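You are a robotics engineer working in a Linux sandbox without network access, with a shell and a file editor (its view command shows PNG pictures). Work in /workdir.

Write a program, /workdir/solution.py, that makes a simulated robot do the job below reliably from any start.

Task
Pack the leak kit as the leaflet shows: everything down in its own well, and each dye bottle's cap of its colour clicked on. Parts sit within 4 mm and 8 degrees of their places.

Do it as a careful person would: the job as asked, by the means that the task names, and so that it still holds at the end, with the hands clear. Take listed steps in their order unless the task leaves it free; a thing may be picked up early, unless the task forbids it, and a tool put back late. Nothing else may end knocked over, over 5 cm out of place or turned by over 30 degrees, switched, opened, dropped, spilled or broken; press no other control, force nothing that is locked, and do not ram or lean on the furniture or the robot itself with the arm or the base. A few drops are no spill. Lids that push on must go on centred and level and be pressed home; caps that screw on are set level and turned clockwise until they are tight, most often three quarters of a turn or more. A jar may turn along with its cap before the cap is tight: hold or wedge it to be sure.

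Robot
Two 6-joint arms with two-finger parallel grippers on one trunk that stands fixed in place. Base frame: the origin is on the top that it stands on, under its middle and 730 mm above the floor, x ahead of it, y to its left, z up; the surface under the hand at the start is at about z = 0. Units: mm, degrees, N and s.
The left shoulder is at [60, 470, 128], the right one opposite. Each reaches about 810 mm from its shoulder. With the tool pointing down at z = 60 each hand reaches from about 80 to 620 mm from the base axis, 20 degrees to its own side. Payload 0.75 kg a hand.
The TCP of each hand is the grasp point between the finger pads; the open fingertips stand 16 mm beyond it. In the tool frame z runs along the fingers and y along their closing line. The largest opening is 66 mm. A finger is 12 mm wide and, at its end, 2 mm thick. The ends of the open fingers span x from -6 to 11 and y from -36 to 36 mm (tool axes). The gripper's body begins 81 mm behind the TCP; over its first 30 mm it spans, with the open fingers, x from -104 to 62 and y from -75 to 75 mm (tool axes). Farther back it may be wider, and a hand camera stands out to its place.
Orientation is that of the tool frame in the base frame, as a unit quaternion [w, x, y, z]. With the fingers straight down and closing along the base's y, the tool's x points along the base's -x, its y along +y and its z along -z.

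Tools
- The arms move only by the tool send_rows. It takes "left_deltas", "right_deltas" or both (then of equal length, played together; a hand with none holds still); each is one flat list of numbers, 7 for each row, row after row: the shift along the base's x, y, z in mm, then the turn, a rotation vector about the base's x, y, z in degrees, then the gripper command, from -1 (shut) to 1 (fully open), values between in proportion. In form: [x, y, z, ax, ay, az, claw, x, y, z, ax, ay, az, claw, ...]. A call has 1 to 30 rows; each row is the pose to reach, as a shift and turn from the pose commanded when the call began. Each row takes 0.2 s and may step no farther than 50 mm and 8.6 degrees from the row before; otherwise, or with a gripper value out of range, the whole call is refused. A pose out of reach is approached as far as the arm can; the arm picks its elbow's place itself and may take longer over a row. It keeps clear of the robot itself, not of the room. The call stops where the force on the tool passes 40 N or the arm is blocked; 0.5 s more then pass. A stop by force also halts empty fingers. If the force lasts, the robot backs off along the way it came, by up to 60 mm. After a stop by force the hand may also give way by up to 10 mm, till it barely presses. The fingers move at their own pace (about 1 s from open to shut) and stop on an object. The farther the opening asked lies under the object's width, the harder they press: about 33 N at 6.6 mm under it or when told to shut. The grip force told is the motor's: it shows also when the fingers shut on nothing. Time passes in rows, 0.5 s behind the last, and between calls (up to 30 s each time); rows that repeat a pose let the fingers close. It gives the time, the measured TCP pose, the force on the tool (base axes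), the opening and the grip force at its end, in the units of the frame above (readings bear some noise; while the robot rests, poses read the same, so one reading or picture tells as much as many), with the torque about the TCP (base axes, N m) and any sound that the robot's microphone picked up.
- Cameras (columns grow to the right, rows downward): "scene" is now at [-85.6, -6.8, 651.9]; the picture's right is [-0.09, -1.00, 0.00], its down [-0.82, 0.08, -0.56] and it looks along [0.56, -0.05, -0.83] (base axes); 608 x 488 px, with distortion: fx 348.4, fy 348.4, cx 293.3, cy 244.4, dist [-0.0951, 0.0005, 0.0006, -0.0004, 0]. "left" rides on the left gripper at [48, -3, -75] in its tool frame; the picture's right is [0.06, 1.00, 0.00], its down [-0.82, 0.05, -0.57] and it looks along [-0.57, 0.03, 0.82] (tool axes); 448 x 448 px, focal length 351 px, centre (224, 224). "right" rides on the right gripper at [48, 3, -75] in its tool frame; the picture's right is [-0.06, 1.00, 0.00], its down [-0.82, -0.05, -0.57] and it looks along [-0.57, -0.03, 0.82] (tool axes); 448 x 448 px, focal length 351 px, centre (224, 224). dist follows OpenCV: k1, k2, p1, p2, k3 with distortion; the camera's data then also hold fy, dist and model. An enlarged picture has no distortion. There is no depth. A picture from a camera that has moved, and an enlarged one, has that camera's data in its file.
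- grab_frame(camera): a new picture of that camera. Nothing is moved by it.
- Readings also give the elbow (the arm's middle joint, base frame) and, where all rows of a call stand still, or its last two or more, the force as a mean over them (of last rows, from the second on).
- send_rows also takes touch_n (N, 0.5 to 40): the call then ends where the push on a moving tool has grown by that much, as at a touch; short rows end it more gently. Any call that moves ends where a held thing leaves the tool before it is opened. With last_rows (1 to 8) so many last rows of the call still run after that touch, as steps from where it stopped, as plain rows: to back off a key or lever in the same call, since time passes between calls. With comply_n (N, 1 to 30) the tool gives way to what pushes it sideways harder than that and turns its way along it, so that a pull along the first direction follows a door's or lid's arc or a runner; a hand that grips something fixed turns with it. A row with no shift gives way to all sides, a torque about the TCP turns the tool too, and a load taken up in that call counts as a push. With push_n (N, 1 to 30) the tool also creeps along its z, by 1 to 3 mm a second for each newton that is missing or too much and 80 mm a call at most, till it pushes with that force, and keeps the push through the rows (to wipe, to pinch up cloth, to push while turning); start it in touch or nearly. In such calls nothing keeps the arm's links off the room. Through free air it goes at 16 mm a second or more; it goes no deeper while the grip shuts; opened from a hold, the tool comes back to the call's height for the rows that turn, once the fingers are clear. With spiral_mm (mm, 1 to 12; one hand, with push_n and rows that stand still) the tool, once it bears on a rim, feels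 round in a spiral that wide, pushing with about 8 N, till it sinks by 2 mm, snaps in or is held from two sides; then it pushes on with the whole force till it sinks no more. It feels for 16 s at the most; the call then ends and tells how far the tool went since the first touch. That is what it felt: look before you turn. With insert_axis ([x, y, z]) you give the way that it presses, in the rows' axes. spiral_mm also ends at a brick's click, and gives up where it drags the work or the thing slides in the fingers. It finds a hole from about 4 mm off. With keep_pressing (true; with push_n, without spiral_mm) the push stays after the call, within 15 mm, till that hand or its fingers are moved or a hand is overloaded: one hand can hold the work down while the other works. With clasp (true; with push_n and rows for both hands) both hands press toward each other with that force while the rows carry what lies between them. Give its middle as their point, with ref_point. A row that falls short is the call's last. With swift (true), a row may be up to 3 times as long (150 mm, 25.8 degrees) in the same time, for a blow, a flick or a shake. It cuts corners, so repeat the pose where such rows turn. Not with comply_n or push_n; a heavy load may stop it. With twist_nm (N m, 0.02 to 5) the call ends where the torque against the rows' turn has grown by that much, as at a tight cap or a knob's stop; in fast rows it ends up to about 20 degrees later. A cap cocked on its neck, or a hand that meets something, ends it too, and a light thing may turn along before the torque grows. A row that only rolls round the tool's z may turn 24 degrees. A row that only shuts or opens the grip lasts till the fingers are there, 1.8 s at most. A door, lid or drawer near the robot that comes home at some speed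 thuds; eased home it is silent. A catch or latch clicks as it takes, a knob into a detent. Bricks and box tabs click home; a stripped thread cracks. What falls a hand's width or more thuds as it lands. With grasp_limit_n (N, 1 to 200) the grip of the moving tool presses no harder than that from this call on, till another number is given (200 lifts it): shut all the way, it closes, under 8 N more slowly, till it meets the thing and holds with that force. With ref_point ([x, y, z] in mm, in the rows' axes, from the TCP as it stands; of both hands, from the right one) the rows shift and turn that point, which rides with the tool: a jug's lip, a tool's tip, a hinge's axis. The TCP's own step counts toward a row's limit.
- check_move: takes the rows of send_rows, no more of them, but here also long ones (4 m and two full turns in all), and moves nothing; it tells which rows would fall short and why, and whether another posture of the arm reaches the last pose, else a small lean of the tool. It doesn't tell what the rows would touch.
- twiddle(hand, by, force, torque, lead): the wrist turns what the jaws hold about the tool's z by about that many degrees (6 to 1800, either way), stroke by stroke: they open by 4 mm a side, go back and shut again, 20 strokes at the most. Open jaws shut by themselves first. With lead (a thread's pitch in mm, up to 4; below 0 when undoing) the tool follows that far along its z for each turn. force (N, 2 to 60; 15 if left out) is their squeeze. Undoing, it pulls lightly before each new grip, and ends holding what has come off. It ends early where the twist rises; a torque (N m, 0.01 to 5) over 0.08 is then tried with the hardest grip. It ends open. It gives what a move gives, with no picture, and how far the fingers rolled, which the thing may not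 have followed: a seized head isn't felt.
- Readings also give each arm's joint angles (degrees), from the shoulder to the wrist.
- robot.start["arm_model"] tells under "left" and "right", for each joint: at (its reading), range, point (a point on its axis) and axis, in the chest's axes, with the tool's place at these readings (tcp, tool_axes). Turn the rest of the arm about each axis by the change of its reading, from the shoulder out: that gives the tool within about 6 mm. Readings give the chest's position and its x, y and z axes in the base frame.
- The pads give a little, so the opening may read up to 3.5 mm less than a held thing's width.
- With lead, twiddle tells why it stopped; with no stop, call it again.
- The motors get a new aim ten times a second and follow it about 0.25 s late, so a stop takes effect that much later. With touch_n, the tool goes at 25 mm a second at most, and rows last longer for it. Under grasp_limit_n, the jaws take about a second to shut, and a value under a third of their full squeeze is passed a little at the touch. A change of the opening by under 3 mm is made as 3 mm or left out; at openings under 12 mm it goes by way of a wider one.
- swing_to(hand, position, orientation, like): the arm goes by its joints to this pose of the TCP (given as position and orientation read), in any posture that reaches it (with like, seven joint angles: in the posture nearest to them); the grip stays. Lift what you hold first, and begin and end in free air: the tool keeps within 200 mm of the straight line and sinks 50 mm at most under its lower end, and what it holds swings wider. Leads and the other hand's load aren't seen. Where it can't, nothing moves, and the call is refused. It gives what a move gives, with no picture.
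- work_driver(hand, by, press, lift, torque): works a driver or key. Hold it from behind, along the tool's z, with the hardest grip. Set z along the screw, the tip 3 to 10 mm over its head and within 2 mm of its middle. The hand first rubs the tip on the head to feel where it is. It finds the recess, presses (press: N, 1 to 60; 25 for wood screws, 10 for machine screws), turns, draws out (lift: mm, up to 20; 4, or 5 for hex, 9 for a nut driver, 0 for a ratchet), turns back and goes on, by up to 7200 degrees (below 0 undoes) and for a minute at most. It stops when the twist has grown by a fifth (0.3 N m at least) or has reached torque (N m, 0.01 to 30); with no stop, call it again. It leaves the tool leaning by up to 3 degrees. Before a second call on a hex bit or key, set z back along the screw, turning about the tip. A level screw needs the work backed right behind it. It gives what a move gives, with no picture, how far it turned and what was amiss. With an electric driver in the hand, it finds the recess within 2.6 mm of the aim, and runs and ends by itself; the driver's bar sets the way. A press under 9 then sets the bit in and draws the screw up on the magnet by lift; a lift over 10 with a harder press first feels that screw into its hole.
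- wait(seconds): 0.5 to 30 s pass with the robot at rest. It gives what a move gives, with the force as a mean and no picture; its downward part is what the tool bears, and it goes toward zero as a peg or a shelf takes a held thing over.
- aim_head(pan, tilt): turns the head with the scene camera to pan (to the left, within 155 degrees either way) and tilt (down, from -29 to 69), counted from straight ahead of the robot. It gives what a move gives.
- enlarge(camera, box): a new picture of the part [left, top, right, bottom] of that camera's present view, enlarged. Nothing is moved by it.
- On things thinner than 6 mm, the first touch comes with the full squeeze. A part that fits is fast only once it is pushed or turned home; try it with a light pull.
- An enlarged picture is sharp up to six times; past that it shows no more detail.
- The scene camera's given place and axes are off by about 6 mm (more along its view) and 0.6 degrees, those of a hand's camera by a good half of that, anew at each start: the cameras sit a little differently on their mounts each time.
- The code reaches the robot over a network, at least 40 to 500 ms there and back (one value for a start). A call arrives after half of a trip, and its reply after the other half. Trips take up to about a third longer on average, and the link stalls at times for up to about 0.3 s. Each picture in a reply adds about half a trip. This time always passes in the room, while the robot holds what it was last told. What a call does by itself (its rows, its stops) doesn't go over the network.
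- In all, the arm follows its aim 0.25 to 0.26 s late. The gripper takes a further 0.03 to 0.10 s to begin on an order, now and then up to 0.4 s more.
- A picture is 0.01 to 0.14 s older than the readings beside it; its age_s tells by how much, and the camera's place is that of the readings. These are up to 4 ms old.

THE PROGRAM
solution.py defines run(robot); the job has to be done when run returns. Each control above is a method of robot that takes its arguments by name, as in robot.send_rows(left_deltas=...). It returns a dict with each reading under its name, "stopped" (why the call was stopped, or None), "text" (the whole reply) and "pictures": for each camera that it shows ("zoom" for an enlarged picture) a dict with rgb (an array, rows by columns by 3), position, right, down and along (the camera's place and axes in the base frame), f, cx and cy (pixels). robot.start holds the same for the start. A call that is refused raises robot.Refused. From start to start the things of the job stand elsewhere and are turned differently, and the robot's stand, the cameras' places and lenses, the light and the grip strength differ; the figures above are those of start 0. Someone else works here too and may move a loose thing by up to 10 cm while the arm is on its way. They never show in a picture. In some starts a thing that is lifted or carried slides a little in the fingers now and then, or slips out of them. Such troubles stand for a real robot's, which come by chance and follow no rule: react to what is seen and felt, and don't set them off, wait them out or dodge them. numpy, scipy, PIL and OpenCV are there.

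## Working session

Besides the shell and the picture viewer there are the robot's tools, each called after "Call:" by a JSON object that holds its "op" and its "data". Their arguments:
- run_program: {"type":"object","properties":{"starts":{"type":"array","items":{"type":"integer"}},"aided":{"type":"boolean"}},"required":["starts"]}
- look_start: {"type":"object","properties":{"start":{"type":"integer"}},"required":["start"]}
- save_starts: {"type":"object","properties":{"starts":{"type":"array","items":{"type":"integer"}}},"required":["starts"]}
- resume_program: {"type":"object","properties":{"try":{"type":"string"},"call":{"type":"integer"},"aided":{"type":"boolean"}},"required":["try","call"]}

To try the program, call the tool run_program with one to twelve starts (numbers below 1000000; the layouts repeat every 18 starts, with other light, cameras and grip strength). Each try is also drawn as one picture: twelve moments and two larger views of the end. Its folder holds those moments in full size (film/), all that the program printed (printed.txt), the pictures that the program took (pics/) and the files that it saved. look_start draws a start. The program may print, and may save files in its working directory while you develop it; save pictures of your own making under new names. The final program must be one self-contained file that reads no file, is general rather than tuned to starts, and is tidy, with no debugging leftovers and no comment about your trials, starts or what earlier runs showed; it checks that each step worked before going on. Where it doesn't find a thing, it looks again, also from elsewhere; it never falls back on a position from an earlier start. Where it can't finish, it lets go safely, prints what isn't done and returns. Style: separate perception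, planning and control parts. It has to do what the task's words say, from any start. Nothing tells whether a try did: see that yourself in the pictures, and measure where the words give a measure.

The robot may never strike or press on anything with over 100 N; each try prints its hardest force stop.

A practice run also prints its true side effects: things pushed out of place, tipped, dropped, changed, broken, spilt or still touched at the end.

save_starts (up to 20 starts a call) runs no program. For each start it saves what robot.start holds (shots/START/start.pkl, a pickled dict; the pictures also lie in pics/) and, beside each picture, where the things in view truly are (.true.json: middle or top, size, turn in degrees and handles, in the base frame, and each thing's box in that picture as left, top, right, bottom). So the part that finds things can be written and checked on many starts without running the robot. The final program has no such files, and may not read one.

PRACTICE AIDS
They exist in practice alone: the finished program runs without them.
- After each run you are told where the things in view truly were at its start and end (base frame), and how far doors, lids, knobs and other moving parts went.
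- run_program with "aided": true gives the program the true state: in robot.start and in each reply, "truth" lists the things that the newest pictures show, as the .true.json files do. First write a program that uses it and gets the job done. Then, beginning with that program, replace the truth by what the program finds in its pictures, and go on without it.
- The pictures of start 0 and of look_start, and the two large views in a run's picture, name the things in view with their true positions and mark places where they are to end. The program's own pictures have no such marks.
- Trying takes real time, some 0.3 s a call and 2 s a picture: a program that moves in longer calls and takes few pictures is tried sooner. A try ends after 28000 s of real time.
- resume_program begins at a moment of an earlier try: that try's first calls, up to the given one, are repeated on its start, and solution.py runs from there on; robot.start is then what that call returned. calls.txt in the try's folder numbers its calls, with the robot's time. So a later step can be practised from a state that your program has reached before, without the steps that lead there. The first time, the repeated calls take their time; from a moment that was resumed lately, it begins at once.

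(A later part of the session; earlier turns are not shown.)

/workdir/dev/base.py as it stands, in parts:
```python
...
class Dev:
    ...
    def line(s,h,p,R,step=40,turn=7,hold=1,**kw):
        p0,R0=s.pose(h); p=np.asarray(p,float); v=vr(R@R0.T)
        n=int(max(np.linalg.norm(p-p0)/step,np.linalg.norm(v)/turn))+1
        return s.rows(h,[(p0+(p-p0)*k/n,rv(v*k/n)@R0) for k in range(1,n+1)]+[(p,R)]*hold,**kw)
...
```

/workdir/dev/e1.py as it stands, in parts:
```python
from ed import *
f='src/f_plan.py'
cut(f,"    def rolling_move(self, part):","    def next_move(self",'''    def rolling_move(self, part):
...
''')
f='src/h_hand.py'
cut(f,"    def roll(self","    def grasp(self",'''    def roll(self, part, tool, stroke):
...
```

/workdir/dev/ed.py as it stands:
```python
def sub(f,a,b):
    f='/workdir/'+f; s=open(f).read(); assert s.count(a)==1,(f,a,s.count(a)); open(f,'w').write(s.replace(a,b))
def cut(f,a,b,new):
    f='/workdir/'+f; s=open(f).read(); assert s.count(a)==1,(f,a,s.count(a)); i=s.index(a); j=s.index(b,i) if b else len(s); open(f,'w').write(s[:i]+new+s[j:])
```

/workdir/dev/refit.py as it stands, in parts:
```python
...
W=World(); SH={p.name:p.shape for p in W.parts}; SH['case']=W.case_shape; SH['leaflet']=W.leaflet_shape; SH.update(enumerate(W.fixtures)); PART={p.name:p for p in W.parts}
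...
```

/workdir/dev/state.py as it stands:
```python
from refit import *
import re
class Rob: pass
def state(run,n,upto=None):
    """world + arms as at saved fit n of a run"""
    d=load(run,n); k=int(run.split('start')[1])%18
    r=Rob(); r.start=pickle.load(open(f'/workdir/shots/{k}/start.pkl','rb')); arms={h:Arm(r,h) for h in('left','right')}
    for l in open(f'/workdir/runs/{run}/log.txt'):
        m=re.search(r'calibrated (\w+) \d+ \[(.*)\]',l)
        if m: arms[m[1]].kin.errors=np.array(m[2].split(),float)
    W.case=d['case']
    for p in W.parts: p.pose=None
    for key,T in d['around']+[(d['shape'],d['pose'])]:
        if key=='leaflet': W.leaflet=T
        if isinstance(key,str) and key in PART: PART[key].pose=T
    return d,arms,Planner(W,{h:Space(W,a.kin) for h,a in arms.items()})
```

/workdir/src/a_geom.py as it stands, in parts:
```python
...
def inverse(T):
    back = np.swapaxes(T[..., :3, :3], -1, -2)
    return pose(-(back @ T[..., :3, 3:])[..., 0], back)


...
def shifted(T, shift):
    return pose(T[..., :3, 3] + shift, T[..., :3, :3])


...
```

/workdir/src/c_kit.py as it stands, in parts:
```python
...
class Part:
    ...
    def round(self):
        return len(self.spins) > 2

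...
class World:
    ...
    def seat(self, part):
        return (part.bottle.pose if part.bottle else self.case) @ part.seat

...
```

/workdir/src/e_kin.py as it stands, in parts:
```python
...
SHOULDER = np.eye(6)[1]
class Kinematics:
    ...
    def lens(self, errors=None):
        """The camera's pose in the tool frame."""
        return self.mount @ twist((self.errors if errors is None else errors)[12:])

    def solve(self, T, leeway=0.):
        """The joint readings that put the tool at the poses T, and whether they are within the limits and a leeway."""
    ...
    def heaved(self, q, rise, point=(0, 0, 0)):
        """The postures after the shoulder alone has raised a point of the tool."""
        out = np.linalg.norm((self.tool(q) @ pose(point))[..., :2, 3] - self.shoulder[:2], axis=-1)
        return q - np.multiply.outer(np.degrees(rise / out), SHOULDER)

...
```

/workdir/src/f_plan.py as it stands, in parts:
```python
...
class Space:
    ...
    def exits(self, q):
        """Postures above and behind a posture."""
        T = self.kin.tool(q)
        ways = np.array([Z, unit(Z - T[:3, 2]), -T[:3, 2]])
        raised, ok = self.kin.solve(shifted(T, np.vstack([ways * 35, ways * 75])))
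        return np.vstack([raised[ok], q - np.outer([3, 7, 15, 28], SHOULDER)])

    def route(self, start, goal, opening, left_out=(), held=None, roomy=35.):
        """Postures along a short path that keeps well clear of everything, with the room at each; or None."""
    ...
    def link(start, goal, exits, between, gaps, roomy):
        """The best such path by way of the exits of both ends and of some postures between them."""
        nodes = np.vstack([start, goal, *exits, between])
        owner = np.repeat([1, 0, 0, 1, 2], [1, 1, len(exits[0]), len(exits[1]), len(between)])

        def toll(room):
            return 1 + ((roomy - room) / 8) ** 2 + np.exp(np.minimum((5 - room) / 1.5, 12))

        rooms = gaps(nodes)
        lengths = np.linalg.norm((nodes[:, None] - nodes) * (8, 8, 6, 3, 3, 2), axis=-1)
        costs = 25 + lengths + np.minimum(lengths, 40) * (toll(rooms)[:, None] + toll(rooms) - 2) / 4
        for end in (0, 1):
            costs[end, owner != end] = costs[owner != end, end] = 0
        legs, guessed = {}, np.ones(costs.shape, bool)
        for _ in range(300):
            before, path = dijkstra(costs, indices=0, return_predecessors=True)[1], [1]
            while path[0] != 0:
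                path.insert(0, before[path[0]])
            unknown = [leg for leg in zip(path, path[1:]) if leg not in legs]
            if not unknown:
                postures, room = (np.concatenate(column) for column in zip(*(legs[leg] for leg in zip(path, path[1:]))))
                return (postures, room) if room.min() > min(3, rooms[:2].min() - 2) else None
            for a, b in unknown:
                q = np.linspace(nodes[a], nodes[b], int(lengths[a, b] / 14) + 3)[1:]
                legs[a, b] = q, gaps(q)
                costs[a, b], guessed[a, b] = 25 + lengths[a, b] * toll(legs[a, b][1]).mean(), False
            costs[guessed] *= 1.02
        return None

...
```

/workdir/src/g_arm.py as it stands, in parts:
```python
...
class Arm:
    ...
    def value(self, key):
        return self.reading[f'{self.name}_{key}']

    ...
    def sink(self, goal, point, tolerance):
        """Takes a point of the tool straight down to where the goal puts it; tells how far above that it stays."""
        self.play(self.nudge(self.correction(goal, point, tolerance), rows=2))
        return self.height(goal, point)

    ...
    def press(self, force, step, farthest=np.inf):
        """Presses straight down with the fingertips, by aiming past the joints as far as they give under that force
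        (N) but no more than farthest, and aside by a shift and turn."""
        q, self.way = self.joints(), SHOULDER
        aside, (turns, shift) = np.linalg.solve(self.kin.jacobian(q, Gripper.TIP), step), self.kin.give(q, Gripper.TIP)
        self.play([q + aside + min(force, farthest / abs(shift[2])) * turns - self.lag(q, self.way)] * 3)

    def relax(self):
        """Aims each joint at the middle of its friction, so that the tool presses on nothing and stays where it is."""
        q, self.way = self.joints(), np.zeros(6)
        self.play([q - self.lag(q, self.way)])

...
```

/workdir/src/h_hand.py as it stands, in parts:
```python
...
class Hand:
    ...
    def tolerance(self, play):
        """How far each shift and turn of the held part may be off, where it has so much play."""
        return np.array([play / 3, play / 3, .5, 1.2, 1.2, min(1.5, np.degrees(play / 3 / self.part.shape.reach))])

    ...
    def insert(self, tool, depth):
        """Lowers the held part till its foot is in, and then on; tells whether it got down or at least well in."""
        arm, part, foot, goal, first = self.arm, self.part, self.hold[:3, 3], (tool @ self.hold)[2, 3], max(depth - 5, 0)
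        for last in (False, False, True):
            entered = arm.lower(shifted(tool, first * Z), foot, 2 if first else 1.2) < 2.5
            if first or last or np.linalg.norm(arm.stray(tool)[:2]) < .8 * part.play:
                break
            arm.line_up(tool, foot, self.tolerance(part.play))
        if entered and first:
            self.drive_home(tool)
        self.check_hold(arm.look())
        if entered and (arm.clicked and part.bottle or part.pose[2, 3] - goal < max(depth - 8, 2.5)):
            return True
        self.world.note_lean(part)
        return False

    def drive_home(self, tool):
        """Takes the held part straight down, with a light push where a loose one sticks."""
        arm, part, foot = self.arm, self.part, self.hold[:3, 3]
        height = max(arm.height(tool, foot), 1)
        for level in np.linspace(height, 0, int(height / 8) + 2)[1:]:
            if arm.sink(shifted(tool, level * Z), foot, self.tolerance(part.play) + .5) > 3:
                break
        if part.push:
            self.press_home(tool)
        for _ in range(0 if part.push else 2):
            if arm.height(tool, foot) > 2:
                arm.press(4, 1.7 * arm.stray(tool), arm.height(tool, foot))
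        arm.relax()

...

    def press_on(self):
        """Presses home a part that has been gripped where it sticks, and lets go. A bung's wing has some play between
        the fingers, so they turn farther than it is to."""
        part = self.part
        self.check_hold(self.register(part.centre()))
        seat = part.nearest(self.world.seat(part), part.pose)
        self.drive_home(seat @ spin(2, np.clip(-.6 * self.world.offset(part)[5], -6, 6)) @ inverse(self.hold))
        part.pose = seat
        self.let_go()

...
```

```bash
cd /workdir && cat > dev/v.py <<'E'
from state import *
d,arms,P=state('031_start45',43)
p=PART['widest bung']; S=P.spaces['right']; kin=S.kin
tool=d['place']@inverse(kin.lens()); hold=inverse(tool)@d['pose']
q0=kin.solve(tool)[0]; q1=np.array([38.2,16.4,100.8,6.,60.7,122.5]); T=kin.tool(q1)
goal=kin.heaved(kin.solve(shifted(T,p.depth*Z))[0],9)
print(q0,goal,p.depth,(T@hold)[:3,3],W.seat(p)[:3,3])
gaps=lambda q:S.gaps(q,11.3,[p.shape],(p,hold),35.)
print(gaps(np.array([q0,goal])))
print(gaps(S.exits(q0)),gaps(S.exits(goal)))
for q in (q0,goal):
  for e in S.exits(q): print(gaps(np.linspace(q,e,8)).round(1),e)
r=S.route(q0,goal,11.3,[p.shape],(p,hold)); print(r and r[1])
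E
cd dev && timeout 200 python3 v.py
```

```text
[40.89 33.99 65.26  5.92 86.18 69.72] [ 38.21  13.7   99.19   5.69  63.74 123.09] 18.1 [ 366.42 -179.39   22.81] [ 366.29 -179.82   23.9 ]
[4.57 6.83]
[ 4.17  4.84  5.52  4.2   5.67  7.11  3.12  6.38 24.03 35.  ] [35.   35.   35.   35.   35.   35.   24.75 35.   35.   35.  ]
[4.6 4.5 4.5 4.4 4.3 4.3 4.2 4.2] [40.9  33.07 60.11  5.84 92.16 70.72]
[4.6 4.6 4.7 4.7 4.7 4.8 4.8 4.8] [40.57 33.2  59.92  5.83 92.28 70.41]
[4.6 4.7 4.8 5.  5.1 5.3 5.4 5.5] [40.26 33.33 59.77  5.82 92.35 70.1 ]
[4.6 4.5 4.5 4.4 4.4 4.3 4.3 4.2] [40.91 33.19 52.26  5.89 99.78 71.99]
[4.6 4.7 4.9 5.  5.2 5.4 5.5 5.7] [ 40.22  33.49  51.8    5.88 100.06  71.33]
[4.6 4.9 5.3 5.7 6.  6.4 6.8 7.1] [ 39.54  33.79  51.42   5.86 100.24  70.67]
[4.6 4.4 4.2 4.  3.8 3.6 3.4 3.1] [40.89 30.99 65.26  5.92 86.18 69.72]
[4.6 4.1 3.7 3.1 2.5 2.2 4.3 6.4] [40.89 26.99 65.26  5.92 86.18 69.72]
[ 4.6  3.6  2.3  5.2  9.7 14.4 19.1 24. ] [40.89 18.99 65.26  5.92 86.18 69.72]
[ 4.6  2.5  8.5 17.2 26.3 35.  35.  35. ] [40.89  5.99 65.26  5.92 86.18 69.72]
[ 6.8 11.8 15.3 17.9 22.9 27.9 32.9 35. ] [ 38.22  11.46  95.3    5.2   69.79 124.17]
[ 6.8 11.8 15.3 17.9 22.8 27.8 32.8 35. ] [ 37.87  11.07  95.89   5.26  69.65 123.78]
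[ 6.8 11.7 15.2 17.7 22.5 27.5 32.4 35. ] [ 37.51  10.7   96.51   5.33  69.46 123.37]
[ 6.8 15.9 24.  34.7 35.  35.  35.  35. ] [ 38.23   9.73  89.86   4.81  76.88 125.32]
[ 6.8 15.9 24.  34.7 35.  35.  35.  35. ] [ 37.47   8.84  91.14   4.92  76.6  124.49]
[ 6.8 15.8 23.9 34.4 35.  35.  35.  35. ] [ 36.7    8.    92.48   5.04  76.23 123.63]
[ 6.8  9.9 13.  14.7 17.6 19.2 21.8 24.8] [ 38.21  10.7   99.19   5.69  63.74 123.09]
[ 6.8 13.9 19.1 24.8 32.1 35.  35.  35. ] [ 38.21   6.7   99.19   5.69  63.74 123.09]
[ 6.8 19.2 34.2 35.  35.  35.  35.  35. ] [ 38.21  -1.3   99.19   5.69  63.74 123.09]
[ 6.8 32.1 35.  35.  35.  35.  35.  35. ] [ 38.21 -14.3   99.19   5.69  63.74 123.09]
None
```

```bash
cd /workdir/dev && python3 - <<'E'
from ed import *
cut('src/h_hand.py','    def drive_home(self, tool):','    def press_on(self):','''    def drive_home(self, tool, gently=False):
        """Takes the held part straight down, with a light push where a loose one sticks."""
        arm, part, foot = self.arm, self.part, self.hold[:3, 3]
        height = max(arm.height(tool, foot), 1)
        for level in np.linspace(height, 0, int(height / 8) + 2)[1:]:
            if arm.sink(shifted(tool, level * Z), foot, self.tolerance(part.play) + .5) > 3:
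                break
        if part.push:
            self.press_home(tool, .045 if gently and part.winged else 0.)
        for _ in range(0 if part.push else 2):
            if arm.height(tool, foot) > 2:
                arm.press(4, 1.7 * arm.stray(tool), arm.height(tool, foot))
        arm.relax()

    def press_home(self, tool, slack):
        """Presses a tight part ever harder, but the less the more the tool leans, and pushes back against all that
        would take the fingertips out of line. A bung is home when it is down, give or take a slack for each newton; a
        cap when it snaps, or when it is down under the full force."""
        arm, part = self.arm, self.part
        force, most, lean, rounds_home = 2., min(27, 14 / np.linalg.norm(tool[:2, 2])), np.zeros(6), 0
        for _ in range(10):
            stray, down = arm.stray(tool), arm.height(tool, self.hold[:3, 3]) < .8 + slack * force
            arm.clicked |= down and force > 26
            rounds_home += bool(arm.clicked if part.bottle else down or rounds_home)
            straight = part.bottle or rounds_home > 3 or (np.abs(stray) < self.STRAIGHT).all()
            if rounds_home and straight or np.linalg.norm(arm.value('contact_force')) > 33:
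                break
            force = force if rounds_home else min(force + 3.5, most)
            lean = np.clip(lean + .7 * stray, -4 * self.STRAIGHT, 4 * self.STRAIGHT)
            arm.press(force, stray + lean)

''')
sub('src/h_hand.py','''        if entered and first:
            self.drive_home(tool)''','''        if entered and first:
            self.drive_home(tool, gently=True)''')
sub('src/f_plan.py','''        """Postures above and behind a posture."""''','''        """Postures above, behind and aslant above a posture."""''')
sub('src/f_plan.py','''return np.vstack([raised[ok], q - np.outer([3, 7, 15, 28], SHOULDER)])''','''return np.vstack([raised[ok], q - np.outer([3, 7, 15, 28], SHOULDER), q - [[4, 9, 0, 0, 0, 0], [-4, 9, 0, 0, 0, 0]]])''')
sub('src/f_plan.py','min(3, rooms[:2].min() - 2)','min(2, rooms[:2].min() - 2)')
E
timeout 200 python3 v.py | tail -4; cd ..; cat src/a_geom.py src/c_kit.py
```

```text
[ 6.8 32.1 35.  35.  35.  35.  35.  35. ] [ 38.21 -14.3   99.19   5.69  63.74 123.09]
[ 6.8 14.9 21.7 31.  35.  35.  35.  35. ] [ 34.21   4.7   99.19   5.69  63.74 123.09]
[ 6.8 14.5 21.6 31.  35.  35.  35.  35. ] [ 42.21   4.7   99.19   5.69  63.74 123.09]
[ 5.1   5.49  5.74  6.24  9.7  13.15 16.59 17.98 19.37 20.79 22.22 23.66 25.13 26.61 28.1  29.61 31.14 32.68 34.23 35.   35.   35.   35.   35.   35.   35.   29.03 20.33 14.03  6.83]
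from contextlib import suppress
from functools import partial
from operator import itemgetter

import cv2
import numpy as np
from scipy.sparse.csgraph import dijkstra
from scipy.spatial.transform import Rotation

# ======================================================================================
# Geometry: poses are 4 x 4 matrices, lengths mm, angles degrees
# ======================================================================================

X, Y, Z = np.eye(3)
DOWN = np.diag([-1., 1, -1])


def rot(vector):
    return Rotation.from_rotvec(np.radians(np.asarray(vector, float))).as_matrix()


def about(axis, degrees):
    """Rotation matrices round one of the three axes, for an array of angles."""
    a = np.radians(degrees)
    i, j = (axis + 1) % 3, (axis + 2) % 3
    out = np.zeros(np.shape(a) + (3, 3))
    out[..., axis, axis] = 1
    out[..., i, i] = out[..., j, j] = np.cos(a)
    out[..., j, i], out[..., i, j] = np.sin(a), -np.sin(a)
    return out


def rotvec(matrix):
    return np.degrees(Rotation.from_matrix(matrix[..., :3, :3]).as_rotvec())


def pose(position=(0, 0, 0), turn=np.eye(3)):
    position, turn = np.asarray(position, float), np.asarray(turn, float)
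    out = np.zeros(np.broadcast_shapes(position.shape[:-1], turn.shape[:-2]) + (4, 4))
    out[..., :3, :3], out[..., :3, 3], out[..., 3, 3] = turn, position, 1
    return out


def inverse(T):
    back = np.swapaxes(T[..., :3, :3], -1, -2)
    return pose(-(back @ T[..., :3, 3:])[..., 0], back)


def apply(T, points):
    return np.asarray(points, float) @ np.swapaxes(T[..., :3, :3], -1, -2) + T[..., None, :3, 3]


def shifted(T, shift):
    return pose(T[..., :3, 3] + shift, T[..., :3, :3])


def turned(T, turn, about):
    """T turned about a point that is given in the same frame as T."""
    return pose(about + turn @ (T[:3, 3] - about), turn @ T[:3, :3])


def spin(axis, degrees):
    return pose(turn=about(axis, degrees))


def twist(six):
    return pose(six[:3], rot(six[3:]))


def difference(A, B):
    """The shift and the turn (rotation vector) from pose B to pose A."""
    return np.concatenate([A[..., :3, 3] - B[..., :3, 3], rotvec(A @ inverse(B))], -1)


def grid(xs, ys):
    return np.stack(np.meshgrid(xs, ys), -1).astype(float)


def unit(v):
    return v / (np.linalg.norm(v, axis=-1, keepdims=True) + 1e-12)


def wrap(angle, period=360):
    return (angle + period / 2) % period - period / 2


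def angle_between(a, b):
    return np.degrees(np.arccos(np.clip((unit(a) * unit(b)).sum(-1), -1, 1)))


def swing(a, b):
    """The least rotation that takes direction a to direction b."""
    return rot(unit(np.cross(a, b)) * angle_between(a, b))


def heading(v):
    return np.degrees(np.arctan2(v[1], v[0]))


# ======================================================================================
# The kit: the gripper, the case with its wells, the parts and the ways to hold them
# ======================================================================================

class Gripper:
    """The gripper's build, in the tool frame."""

    FULL_OPENING = 66.
    TIP = np.array([2.5, 0, 15.5])
    SECTIONS = np.array([  # a finger at a level z: from x to x, and its inner and outer face beyond half the opening
        [15.5, -3, 8.5, 0, 2], [9, -5, 10.3, .6, 5], [1, -8, 12.3, 1.3, 9], [-9, -12, 15, 2.2, 13.5],
        [-20, -16, 18, 3.2, 18.5], [-32, -20, 22, 4.3, 24], [-46, -26, 28, 5.5, 29], [-62, -23, 25, 6, 30]])
    BALLS = np.array(  # rail, cameras, motor and wrist as (x, y, z, radius with a margin)
        [[x, y, z, 8] for x in (-18, 20) for y in np.linspace(-72, 72, 7) for z in (-81, -97)]
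        + [[52, 0, -84, 18], [-12, 0, -118, 32], [0, 0, -160, 44], [0, 0, -200, 48]]
        + [[x, y, z, 20] for x, z in ((-76, -122), (-100, -113)) for y in (-9, 9)], float)

    @classmethod
    def fingers(cls, opening):
        """Points on the fingers' edges, for one opening or an array of them."""
        z, x0, x1, inner, outer = cls.SECTIONS.T
        one = np.vstack([np.c_[x, y, z] for x in (x0, x1) for y in (inner, outer)] + [np.c_[(x0 + x1) / 2, outer, z]])
        one = one + np.multiply.outer(np.asarray(opening) / 2, Y)[..., None, :]
        return np.concatenate([one, one * (1, -1, 1)], -2)

    @classmethod
    def shape(cls, opening):
        """What the fingers may hide from a camera."""
        def ring(section, side):
            z, x0, x1, inner, outer = section + [.7, -1.2, 1.2, -.4, 1.5]
            return [(x, side * (opening / 2 + y), z) for x, y in ((x0, inner), (x1, inner), (x1, outer), (x0, outer))]
        levels = cls.SECTIONS[[0, 5, 6, 7]]
        return Shape([Prism(ring(a, side), ring(b, side), 'finger', spacing=30)
                      for side in (1, -1) for a, b in zip(levels, levels[1:])])


FOAM_TOP, MAT_TOP, WALL = 42., 12., 3.9
MAT_SPAN = np.array([[-128., -420], [232, 420]])
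WELLS = {
    'widest bung': Well(-61.5, -117, 27, 16), 'wide bung': Well(-61.5, -51, 22, 16), 'narrow bung': Well(-61.5, 5, 18, 16),
    'narrowest bung': Well(-61.5, 53, 14.5, 16), 'bell': Well(-61.5, 115, 24, 14),
    'green bottle': Well(3.5, -125, 15, 20, 'green'), 'red bottle': Well(3.5, -75, 15, 20, 'red'),
    'blue bottle': Well(3.5, -25, 15, 20, 'blue'), 'gauge': Well(3.5, 33, 27, 13), 'stem': Well(3.5, 65.4, (8.4, 20), 13),
    'pack': Well(3.5, 123, (22, 15), 15.6), 'torch': Well(63.5, -85, (13.1, 53.6), 10.7),
    'long rod': Well(50.5, 70, (8.1, 67.3), 5.7), 'short rod': Well(80.5, 70, (8.1, 45.3), 5.7)}
CRADLE_X, CRADLE_TOP, CRADLES = 172, 7, {'torch': (-140, 39, 12), 'long rod': (15, 49.5, 7), 'short rod': (170, 33, 7)}
FOAM = Foam((98.3, 155), list(WELLS.values()), (17.05, 21.25))


def case_shape():
    """The case, from the middle of its foam's top."""
    (a, b), heights = FOAM.half, (MAT_TOP - FOAM_TOP, WALL)
    sides = [((a, a + WALL), (-b - WALL, b + WALL)), ((-a, a), (b, b + WALL))]
    return Shape([FOAM] + [block(xs, ys, heights, 'orange', spin(2, turn), 6) for xs, ys in sides for turn in (0, 180)])


def fixture_shapes():
    """The mat, the table, the stops round the case and the cradles of the rods and the torch, in the case's frame."""
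    floor, mat = pose(-FOAM_TOP * Z), pose((MAT_TOP - FOAM_TOP) * Z)
    stops = [((102.5, 112), (126, 156)), ((102.5, 112), (-156, -126)), ((-15, 15), (159, 169))]
    shapes = [Shape([block(*MAT_SPAN.T, (0, MAT_TOP), 'mat', floor, 8)]),
              Shape([block((-900, MAT_SPAN[1, 0]), (-900, 900), (-30, 0), 'table', floor, 200)]),
              Shape([block(xs, ys, (0, 9), 'stop', mat @ spin(2, turn)) for xs, ys in stops for turn in (0, 180)])]
    for y, span, r in CRADLES.values():
        pieces = [((-r - 4.5, r + 4.5), (0, CRADLE_TOP))] + [((x, x + 4), (CRADLE_TOP, r + 10)) for x in (r + .5, -r - 4.5)]
        shapes.append(Shape([block(xs, (-4, 4), zs, 'wood', mat @ pose([CRADLE_X, y + end, 0]))
                             for xs, zs in pieces for end in (-span, span)]))
    return shapes


def leaflet_shape():
    """The leaflet on its stand, from the middle of the stand's underside; it faces along x."""
    board = block((-4, 0), (-210, 210), (0, 300), 'white', pose([96, 0, 5]) @ spin(1, -30), 8)
    struts = [Prism(*[[(-84, y + d, 4), (90, y + d, 4), (-29, y + d, 213)] for d in (-2, 2)], 'card', spacing=8)
              for y in (-126, 126)]
    return Shape([block((-96.5, 96.5), (-210, 210), (0, 4), 'card', spacing=8), board] + struts)


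class Grasps:
    """Ways to hold a part: the tool's poses in the part's frame, the widths between the closed fingers, their costs,
    and how the part turns in the tool frame as the pads close; till then it takes up its breadth between them."""

    def __init__(self, poses, widths, costs, skews=np.eye(4)):
        self.poses, self.widths, self.costs, self.skews = poses, widths, costs, np.broadcast_to(skews, poses.shape)
        self.breadths = (widths + 11 * np.hypot(self.skews[..., 0, 1], self.skews[..., 2, 1])) / self.skews[..., 1, 1]
        self.openings, self.releases = (np.minimum(self.breadths + spare, Gripper.FULL_OPENING) for spare in (11, 8))

    def __getitem__(self, index):
        return Grasps(self.poses[index], self.widths[index], self.costs[index], self.skews[index])


def pinch(spot, width, azimuths, pitches, bites, cost=0., frame=np.eye(3)):
    """Grasps that close on a spot of a part: along the y axis of a frame turned by each azimuth round its z, the
    tool coming down that z and then pitched round the closing line; bite is how far the tips pass the spot."""
    azimuth, pitch, bite = (a.ravel() for a in np.meshgrid(azimuths, pitches, bites))
    poses = pose(spot, frame @ about(2, azimuth) @ about(1, pitch) @ DOWN) @ pose(np.outer(bite, Z) - Gripper.TIP)
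    return poses, np.full(len(bite), float(width)), cost + .5 * (max(bites) - bite)


class Part:
    """A loose part, built round the z axis of its frame.

    rests: its poses on a level ground, so many of the first ones usual; steady: those that it may be set down in;
    spins: the turns that change nothing about it; seat: its pose when packed, in the frame of the case or (a cap) of
    its bottle; depth: how far it goes in there; play: how far off it still goes in; drop: how far above its seat it
    may be let go; push: the usual force for a tight fit; squeeze: the grip's force; homes: where it is kept; drab:
    whether its colours are common ones; capped: for a cap, the shape of its bottle with it on; bias: how far beside
    its seat to aim, as learnt where it caught; last: where it was, if it has been lost and not looked at closely since;
    misses: where a hand has looked for it in vain since it was last held; cramped: whether fingers have just failed to
    get round it.
    """

    def __init__(self, name, solids, rests, spins, pinches, seat, depth, play, squeeze, drop=0, push=0, usual=1,
                 homes=(), drab=False, winged=False):
        self.name, self.shape, self.spins, self.pose, self.last, self.misses = name, Shape(solids), spins, None, None, []
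        self.seat, self.depth, self.play, self.squeeze, self.drop, self.push = seat, depth, play, squeeze, drop, push
        self.winged, self.bottle, self.capped, self.clicked, self.cramped, self.bias = winged, None, None, False, False, np.zeros(3)
        rims = np.vstack([solid.creases[0] for solid in solids])
        self.skin = rims[np.unique(np.round(rims / 7), axis=0, return_index=True)[1]]
        self.middle = self.shape.middle * Z
        self.rests = [pose(turn=turn) @ pose(-self.middle) for turn in rests]
        self.rests = [shifted(rest, -apply(rest, rims)[:, 2].min() * Z) for rest in self.rests]
        self.steady, self.usual, self.homes, self.drab, self.packed = {0}, usual, homes, drab, False
        grasps = Grasps(*(np.concatenate(column) for column in zip(*pinches)))
        self.grasps = grasps[self.fits(grasps)]

    def distance(self, points):
        return self.shape.distance(points.reshape(-1, 3), 1).reshape(points.shape[:-1])

    def fits(self, grasps):
        """Whether the fingers, closed to these grasps, touch the part with nothing but their pads."""
        return self.distance(apply(grasps.poses, Gripper.fingers(grasps.breadths + 1))).min(1) > 0

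    def varied_grasps(self, rows):
        """A grasp for each row of six numbers: one of the usual ones, changed by a turn round the part's axis, a shift
        along the tool's x and z, and a skew round these two."""
        (which, turn, x, z, roll, yaw), tip = rows.T, Gripper.TIP - 4 * Z
        grasps = self.grasps[which.astype(int)]
        skews = pose(tip, rot(np.c_[roll, 0 * x, yaw])) @ pose(-tip)
        poses = spin(2, turn if self.round else 180 * np.round(turn / 180) * (len(self.spins) - 1)) @ grasps.poses
        return Grasps(poses @ pose(np.c_[x, 0 * x, z]) @ skews, grasps.widths, (roll ** 2 + yaw ** 2) / 14 ** 2, skews)

    def cover(self, grasps):
        """How far inside their edges the pads bear on the part, once they have closed on it."""
        x, z = grid(np.arange(-2, 9, 1.5), np.arange(14.5, 5, -1.5)).reshape(-1, 2).T
        pads = np.c_[x, 0 * x, z] + np.multiply.outer(np.outer((1, -1), grasps.widths / 2 - 1), Y)[:, :, None]
        bearing = (self.distance(apply(grasps.poses @ inverse(grasps.skews), pads)) < -.88).all(0)
        return (bearing * np.minimum(Gripper.TIP[2] - z, 6.3 - np.abs(x - Gripper.TIP[0]))).max(1)

    def squashed(self, hold, share):
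        """The shape when the fingers press it to a share of its width; hold is its pose in the tool frame."""
        warp = inverse(hold) @ np.diag([1, share, 1, 1]) @ hold
        return Shape([Squashed(solid, warp) for solid in self.shape.solids])

    @property
    def round(self):
        return len(self.spins) > 2

    def headings(self, rest, step):
        """The turns about the vertical that make a difference to the part when it rests so."""
        upright = abs(rest[2, 2]) > .99
        return np.arange(0, 360 / len(self.spins) - 1 if upright else 360, step)

    def centre(self):
        return apply(self.pose, [self.middle])[0]

    def doubt(self, T):
        """How much better a fit at this pose has to be, for the times that the part was not there after all."""
        return .15 * sum(np.linalg.norm(apply(T, [self.middle])[0] - miss) < 12 for miss in self.misses)

    def present_rest(self):
        return int(np.argmax([((rest @ self.spins)[:, 2, :3] @ self.pose[2, :3]).max() for rest in self.rests]))

    def nearest(self, T, like):
        """Of the poses that come to the same as T, the one nearest to another pose."""
        if self.round:
            return pose(T[:3, 3], swing(like[:3, 2], T[:3, 2]) @ like[:3, :3])
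        return max(T @ self.spins, key=lambda same: np.trace(same[:3, :3].T @ like[:3, :3]))


UPRIGHT, LYING = np.eye(3), about(1, 90)
ROUND, HALF_TURN, NO_TURN = (spin(2, np.arange(0, 360, step)) for step in (15, 180, 360))
HALF_CIRCLE, CIRCLE = np.arange(0, 180, 15), np.arange(0, 360, 15)


def pitches(most, step=10):
    return np.arange(-most, most + 1, step)


def seat_in(name, turn=np.eye(3), offset=(0, 0, 0)):
    well = WELLS[name]
    depth = well.depth + 2.1  # the cut goes on a little into the yellow layer
    return pose(np.r_[well.centre, -depth] + offset, turn), depth


def bung(name, radius, wing, squeeze=30):
    plate = radius - 1.5
    solids = lathe([(plate - 4, 0, ''), (plate - 4, 2.4, 'rubber'), (plate, 2.4, ''), (plate, 5.7, 'yellow'),
                    (radius, 7.7, 'rubber'), (radius, 22, 'rubber'), (plate, 24, 'rubber'), (plate, 27.3, 'yellow'),
                    (8.5, 27.3, ''), (8.5, 41, 'yellow'), (4.95, 41, ''), (4.95, 50, 'steel')])
    solids.append(Pebble((wing, 4, 7.3), 2.5, 'yellow', pose(40.9 * Z)))
    pinches = [pinch(37 * Z, 17, [0], pitches(130), [6]),
               pinch(18 * Z, 2 * radius, HALF_CIRCLE, pitches(120, 15), [4], 2.5)]
    rests = [UPRIGHT] + [LYING @ about(2, roll) for roll in (0, 45, 90, 135)]
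    return Part(name, solids, rests, HALF_TURN, pinches, *seat_in(name, about(2, 90)), 2.3, squeeze, push=20, winged=True)


def bell():
    solids = lathe([(20, 0, ''), (23, 4.5, 'grey'), (23, 19.6, 'grey'), (8.9, 34.5, 'grey'), (7.9, 34.5, ''), (7.9, 52.3, 'brass')])
    pinches = [pinch(44 * Z, 15.8, [0], pitches(130), [7]), pinch(16 * Z, 46, [0], pitches(120), [4], 4)]
    return Part('bell', solids, [UPRIGHT, LYING, about(1, 122)], ROUND, pinches, *seat_in('bell'), 2.3, 25, drop=10, drab=True)


def gauge():
    marks = [(-135, -3, 18, .5, 22)] + [(-135 - 54 * k, 17.5, 21.5, .38, 21.4) for k in range(1, 6)]
    solids = lathe([(22, 0, ''), (22, 4, 'zinc'), (24.7, 4, ''), (24.7, 20, 'zinc')])
    solids += [Cup(25.75, 20, 25.2, 'zinc', 23.15, 21.3, 'dial'), block((20, 38), (-6.55, 6.55), (3.7, 16.8), 'brass'),
               Cone(6.1, 38, 6.1, 49.5, 'brass', pose(10.3 * Z, LYING))]
    solids += [block((r0, r1), (-half, half), (21.3, top), 'rubber', spin(2, turn), 1.5) for turn, r0, r1, half, top in marks]
    pinches = [pinch(19.5 * Z, 51.2, np.r_[pitches(45, 15), 180 + pitches(45, 15)], pitches(120), [5.5])]
    rests = [UPRIGHT, about(0, 90), about(0, -90), about(1, -90), about(0, 180)]
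    return Part('gauge', solids, rests, NO_TURN, pinches, *seat_in('gauge', about(2, 90)), 1.5, 30, drop=10, drab=True)


def pack():
    pinches = [pinch(27 * Z, 28, [90], pitches(130), [9]), pinch(27 * Z, 42, [0], pitches(130), [9], .5)]
    solids = [Pebble((14.08, 21.14, 18.1), 2.1, 'carton', pose(18 * Z))]
    return Part('pack', solids, [UPRIGHT, LYING, about(0, 90)], HALF_TURN, pinches, *seat_in('pack', about(2, 90)), 1, 7, drop=10, drab=True)


def stick(name, profile, squeeze):
    """A rod or the torch."""
    radius, half = max(p[0] for p in profile), profile[-1][1]
    pinches = [pinch(off * Z, 2 * radius, [0], np.r_[90 + pitches(70), -90 + pitches(70)], [4, 7], abs(off) / 8)
               for off in half * np.array([-.4, -.2, 0, .2, .4])]
    along, cradle = about(0, -90), (CRADLE_X, CRADLES[name][0], MAT_TOP - FOAM_TOP + CRADLE_TOP + radius)
    return Part(name, lathe(profile), [LYING], ROUND, pinches, *seat_in(name, along, radius * Z), 1.2, squeeze, drop=15,
                homes=[pose(cradle, along)])


def rod(name, half):
    ends = [-half, -.715 * half - 5.85, -.715 * half + 5.85, .715 * half - 5.85, .715 * half + 5.85, half]
    return stick(name, [(7.05, z, 'steel' if k % 2 else 'brass') for k, z in enumerate(ends)], 30)


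def bottle(colour):
    solids = lathe([(12.7, 0, ''), (14.2, 1.6, colour), (14.2, 26, colour), (14.2, 46.3, 'white'), (14.2, 51, colour),
                    (8.3, 57.4, colour), (4.95, 57.4, ''), (4.95, 70.5, 'white'), (2.6, 72.3, 'white')])
    pinches = [pinch(40 * Z, 28.2, [0], pitches(140), [9])]
    return Part(colour + ' bottle', solids, [UPRIGHT, LYING], ROUND, pinches, *seat_in(colour + ' bottle'), 1.8, 15, drop=10, usual=2)


def cap(colour, its_bottle):
    def solids(place):
        return lathe([(9.7, 2, ''), (9.7, 21.5, colour), (7.2, 24, colour)], place) + [
            Cup(9.7, -2, 0, colour, 6, -1.9, colour + ' bore', place @ spin(0, 180))]
    pinches = [pinch(13 * Z, 19.4, [0], pitches(170), [4, 6.5]), pinch(12 * Z, 24, [0], [0], [4, 6.5], 2, about(0, 90)),
               pinch(12 * Z, 24, [0], [0], [4, 6.5], 2, about(0, -90))]
    part = Part(colour + ' cap', solids(np.eye(4)), [LYING, UPRIGHT, about(0, 180)], ROUND, pinches, pose(56.1 * Z), 16, 1.8, 30, push=9)
    part.bottle, part.capped, part.steady = its_bottle, Shape(its_bottle.shape.solids + solids(part.seat)), {0, 1}
    return part


def kit():
    """The parts, in the order of the leaflet's steps."""
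    bottles = {colour: bottle(colour) for colour in ('blue', 'red', 'green')}
    torch = stick('torch', [(10.7, -52, ''), (11.95, -50.7, 'purple'), (11.95, 50.7, 'purple'), (10.7, 52, 'purple')], 25)
    return [bung('widest bung', 26, 18.75, 18), bung('wide bung', 21, 18.75), bung('narrow bung', 17, 18.75),
            bung('narrowest bung', 13.5, 15.3), pack(), gauge(), bell(), rod('long rod', 66), rod('short rod', 44), torch,
            *bottles.values(), *(cap(colour, its_bottle) for colour, its_bottle in bottles.items())]


class World:
    """Where everything is believed to be."""

    def __init__(self):
        self.parts = kit()
        self.case_shape, self.fixtures, self.leaflet_shape = case_shape(), fixture_shapes(), leaflet_shape()
        self.case = self.leaflet = None

    def bodies(self, *left_out):
        """The shapes with their poses."""
        fixed = [(shape, self.case) for shape in [self.case_shape] + self.fixtures] + [(self.leaflet_shape, self.leaflet)]
        return [(shape, T) for shape, T in fixed + [(part.shape, part.pose) for part in self.parts]
                if T is not None and not any(shape is other for other in left_out)]

    def level(self, xy):
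        """The height of the foam, the mat or the table at these places."""
        local = (np.asarray(xy) - self.case[:2, 3]) @ self.case[:2, :2]
        on_mat = ((local > MAT_SPAN[0]) & (local < MAT_SPAN[1])).all(-1)
        return np.where((np.abs(local) < FOAM.half + WALL).all(-1), FOAM_TOP, MAT_TOP * on_mat)

    def by_case(self, part):
        """Whether a part is in the case or close beside it."""
        return (np.abs(apply(inverse(self.case), [part.centre()])[0, :2]) < FOAM.half + 25).all()

    def out_of_wall(self, part, T):
        """A part's pose, moved out of the case's wall if it lies on the mat and reaches into that."""
        local, half = apply(inverse(self.case) @ T, part.skin), FOAM.half + WALL
        k = (np.abs(local.mean(0)[:2]) - half).argmax()
        side, inside = np.sign(local[:, k].mean()), (np.abs(local[:, :2]) < half).all(1) & (local[:, 2] < WALL)
        depth = (half[k] - side * local[inside, k]).max(initial=0)
        return shifted(T, self.case[:3, k] * side * depth) if depth < 14 and local[:, 2].min() < MAT_TOP - FOAM_TOP + 4 else T

    def room(self, part, T):
        """How far a part at this pose would be from all else but the ground and what is fixed on it."""
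        return min(shape.distance(apply(inverse(place) @ T, part.skin), 60).min() for shape, place in self.bodies(part.shape, *self.fixtures))

    def seat(self, part):
        return (part.bottle.pose if part.bottle else self.case) @ part.seat

    def offset(self, part):
        """The shift of a part's middle from its seat, and its turn."""
        return difference(part.pose @ pose(part.middle), part.nearest(self.seat(part), part.pose) @ pose(part.middle))

    def near_seat(self, part, sideways, height, angle):
        """Whether a part is within so much of its seat; its ends may be 2 mm higher than its middle."""
        if part.pose is None or part.bottle and part.bottle.pose is None:
            return False
        offset = self.offset(part)
        ends = apply(part.pose - part.nearest(self.seat(part), part.pose), part.skin)[:, 2].max()
        return np.linalg.norm(offset[:2]) < sideways and max(offset[2], ends - 2) < height and np.linalg.norm(offset[3:]) < angle

    def settle(self, part):
        """Notes whether a part is packed. A cap that is clicked on is from then on one with its bottle."""
        part.last, part.packed = None, part.clicked if part.bottle else self.near_seat(part, 3, 2.5, 6)
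        if part.packed and part.bottle:
            part.bottle.shape = part.capped
            self.parts.remove(part)

    def lodged(self, part):
        """Whether a tight part is so far in that it had better be pressed on than pulled out."""
        return part.push > 0 and self.near_seat(part, 5, part.depth - 6, 25)

    def note_lean(self, part):
        """A part that has caught on the rim of its well leans away from there: it is to be aimed that way."""
        lean = np.cross(self.offset(part)[3:], Z)
        part.bias = .6 * (part.bias + part.play * unit(lean) * (np.linalg.norm(lean) > 2 and not part.push))

    def lose(self, part):
        part.last, part.pose, part.packed = part.pose, None, False

    def missing(self):
        return [part for part in self.parts if part.pose is None]

    def ground(self, everywhere, step=4):
        """A grid of the places where a part may be: round the case, or also in it and far off."""
        local = grid(range(-330 if everywhere else -230, 234, step), range(-560, 561, step)).reshape(-1, 2)
        places = apply(self.case, np.insert(local[everywhere | (np.abs(local) > FOAM.half + 10).any(1)], 2, 0, 1))
        places[:, 2] = self.level(places[:, :2])
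        return places[(np.abs(apply(inverse(self.leaflet), places)[:, :2]) > self.leaflet_shape.high[:2] + 3).any(1)]
```

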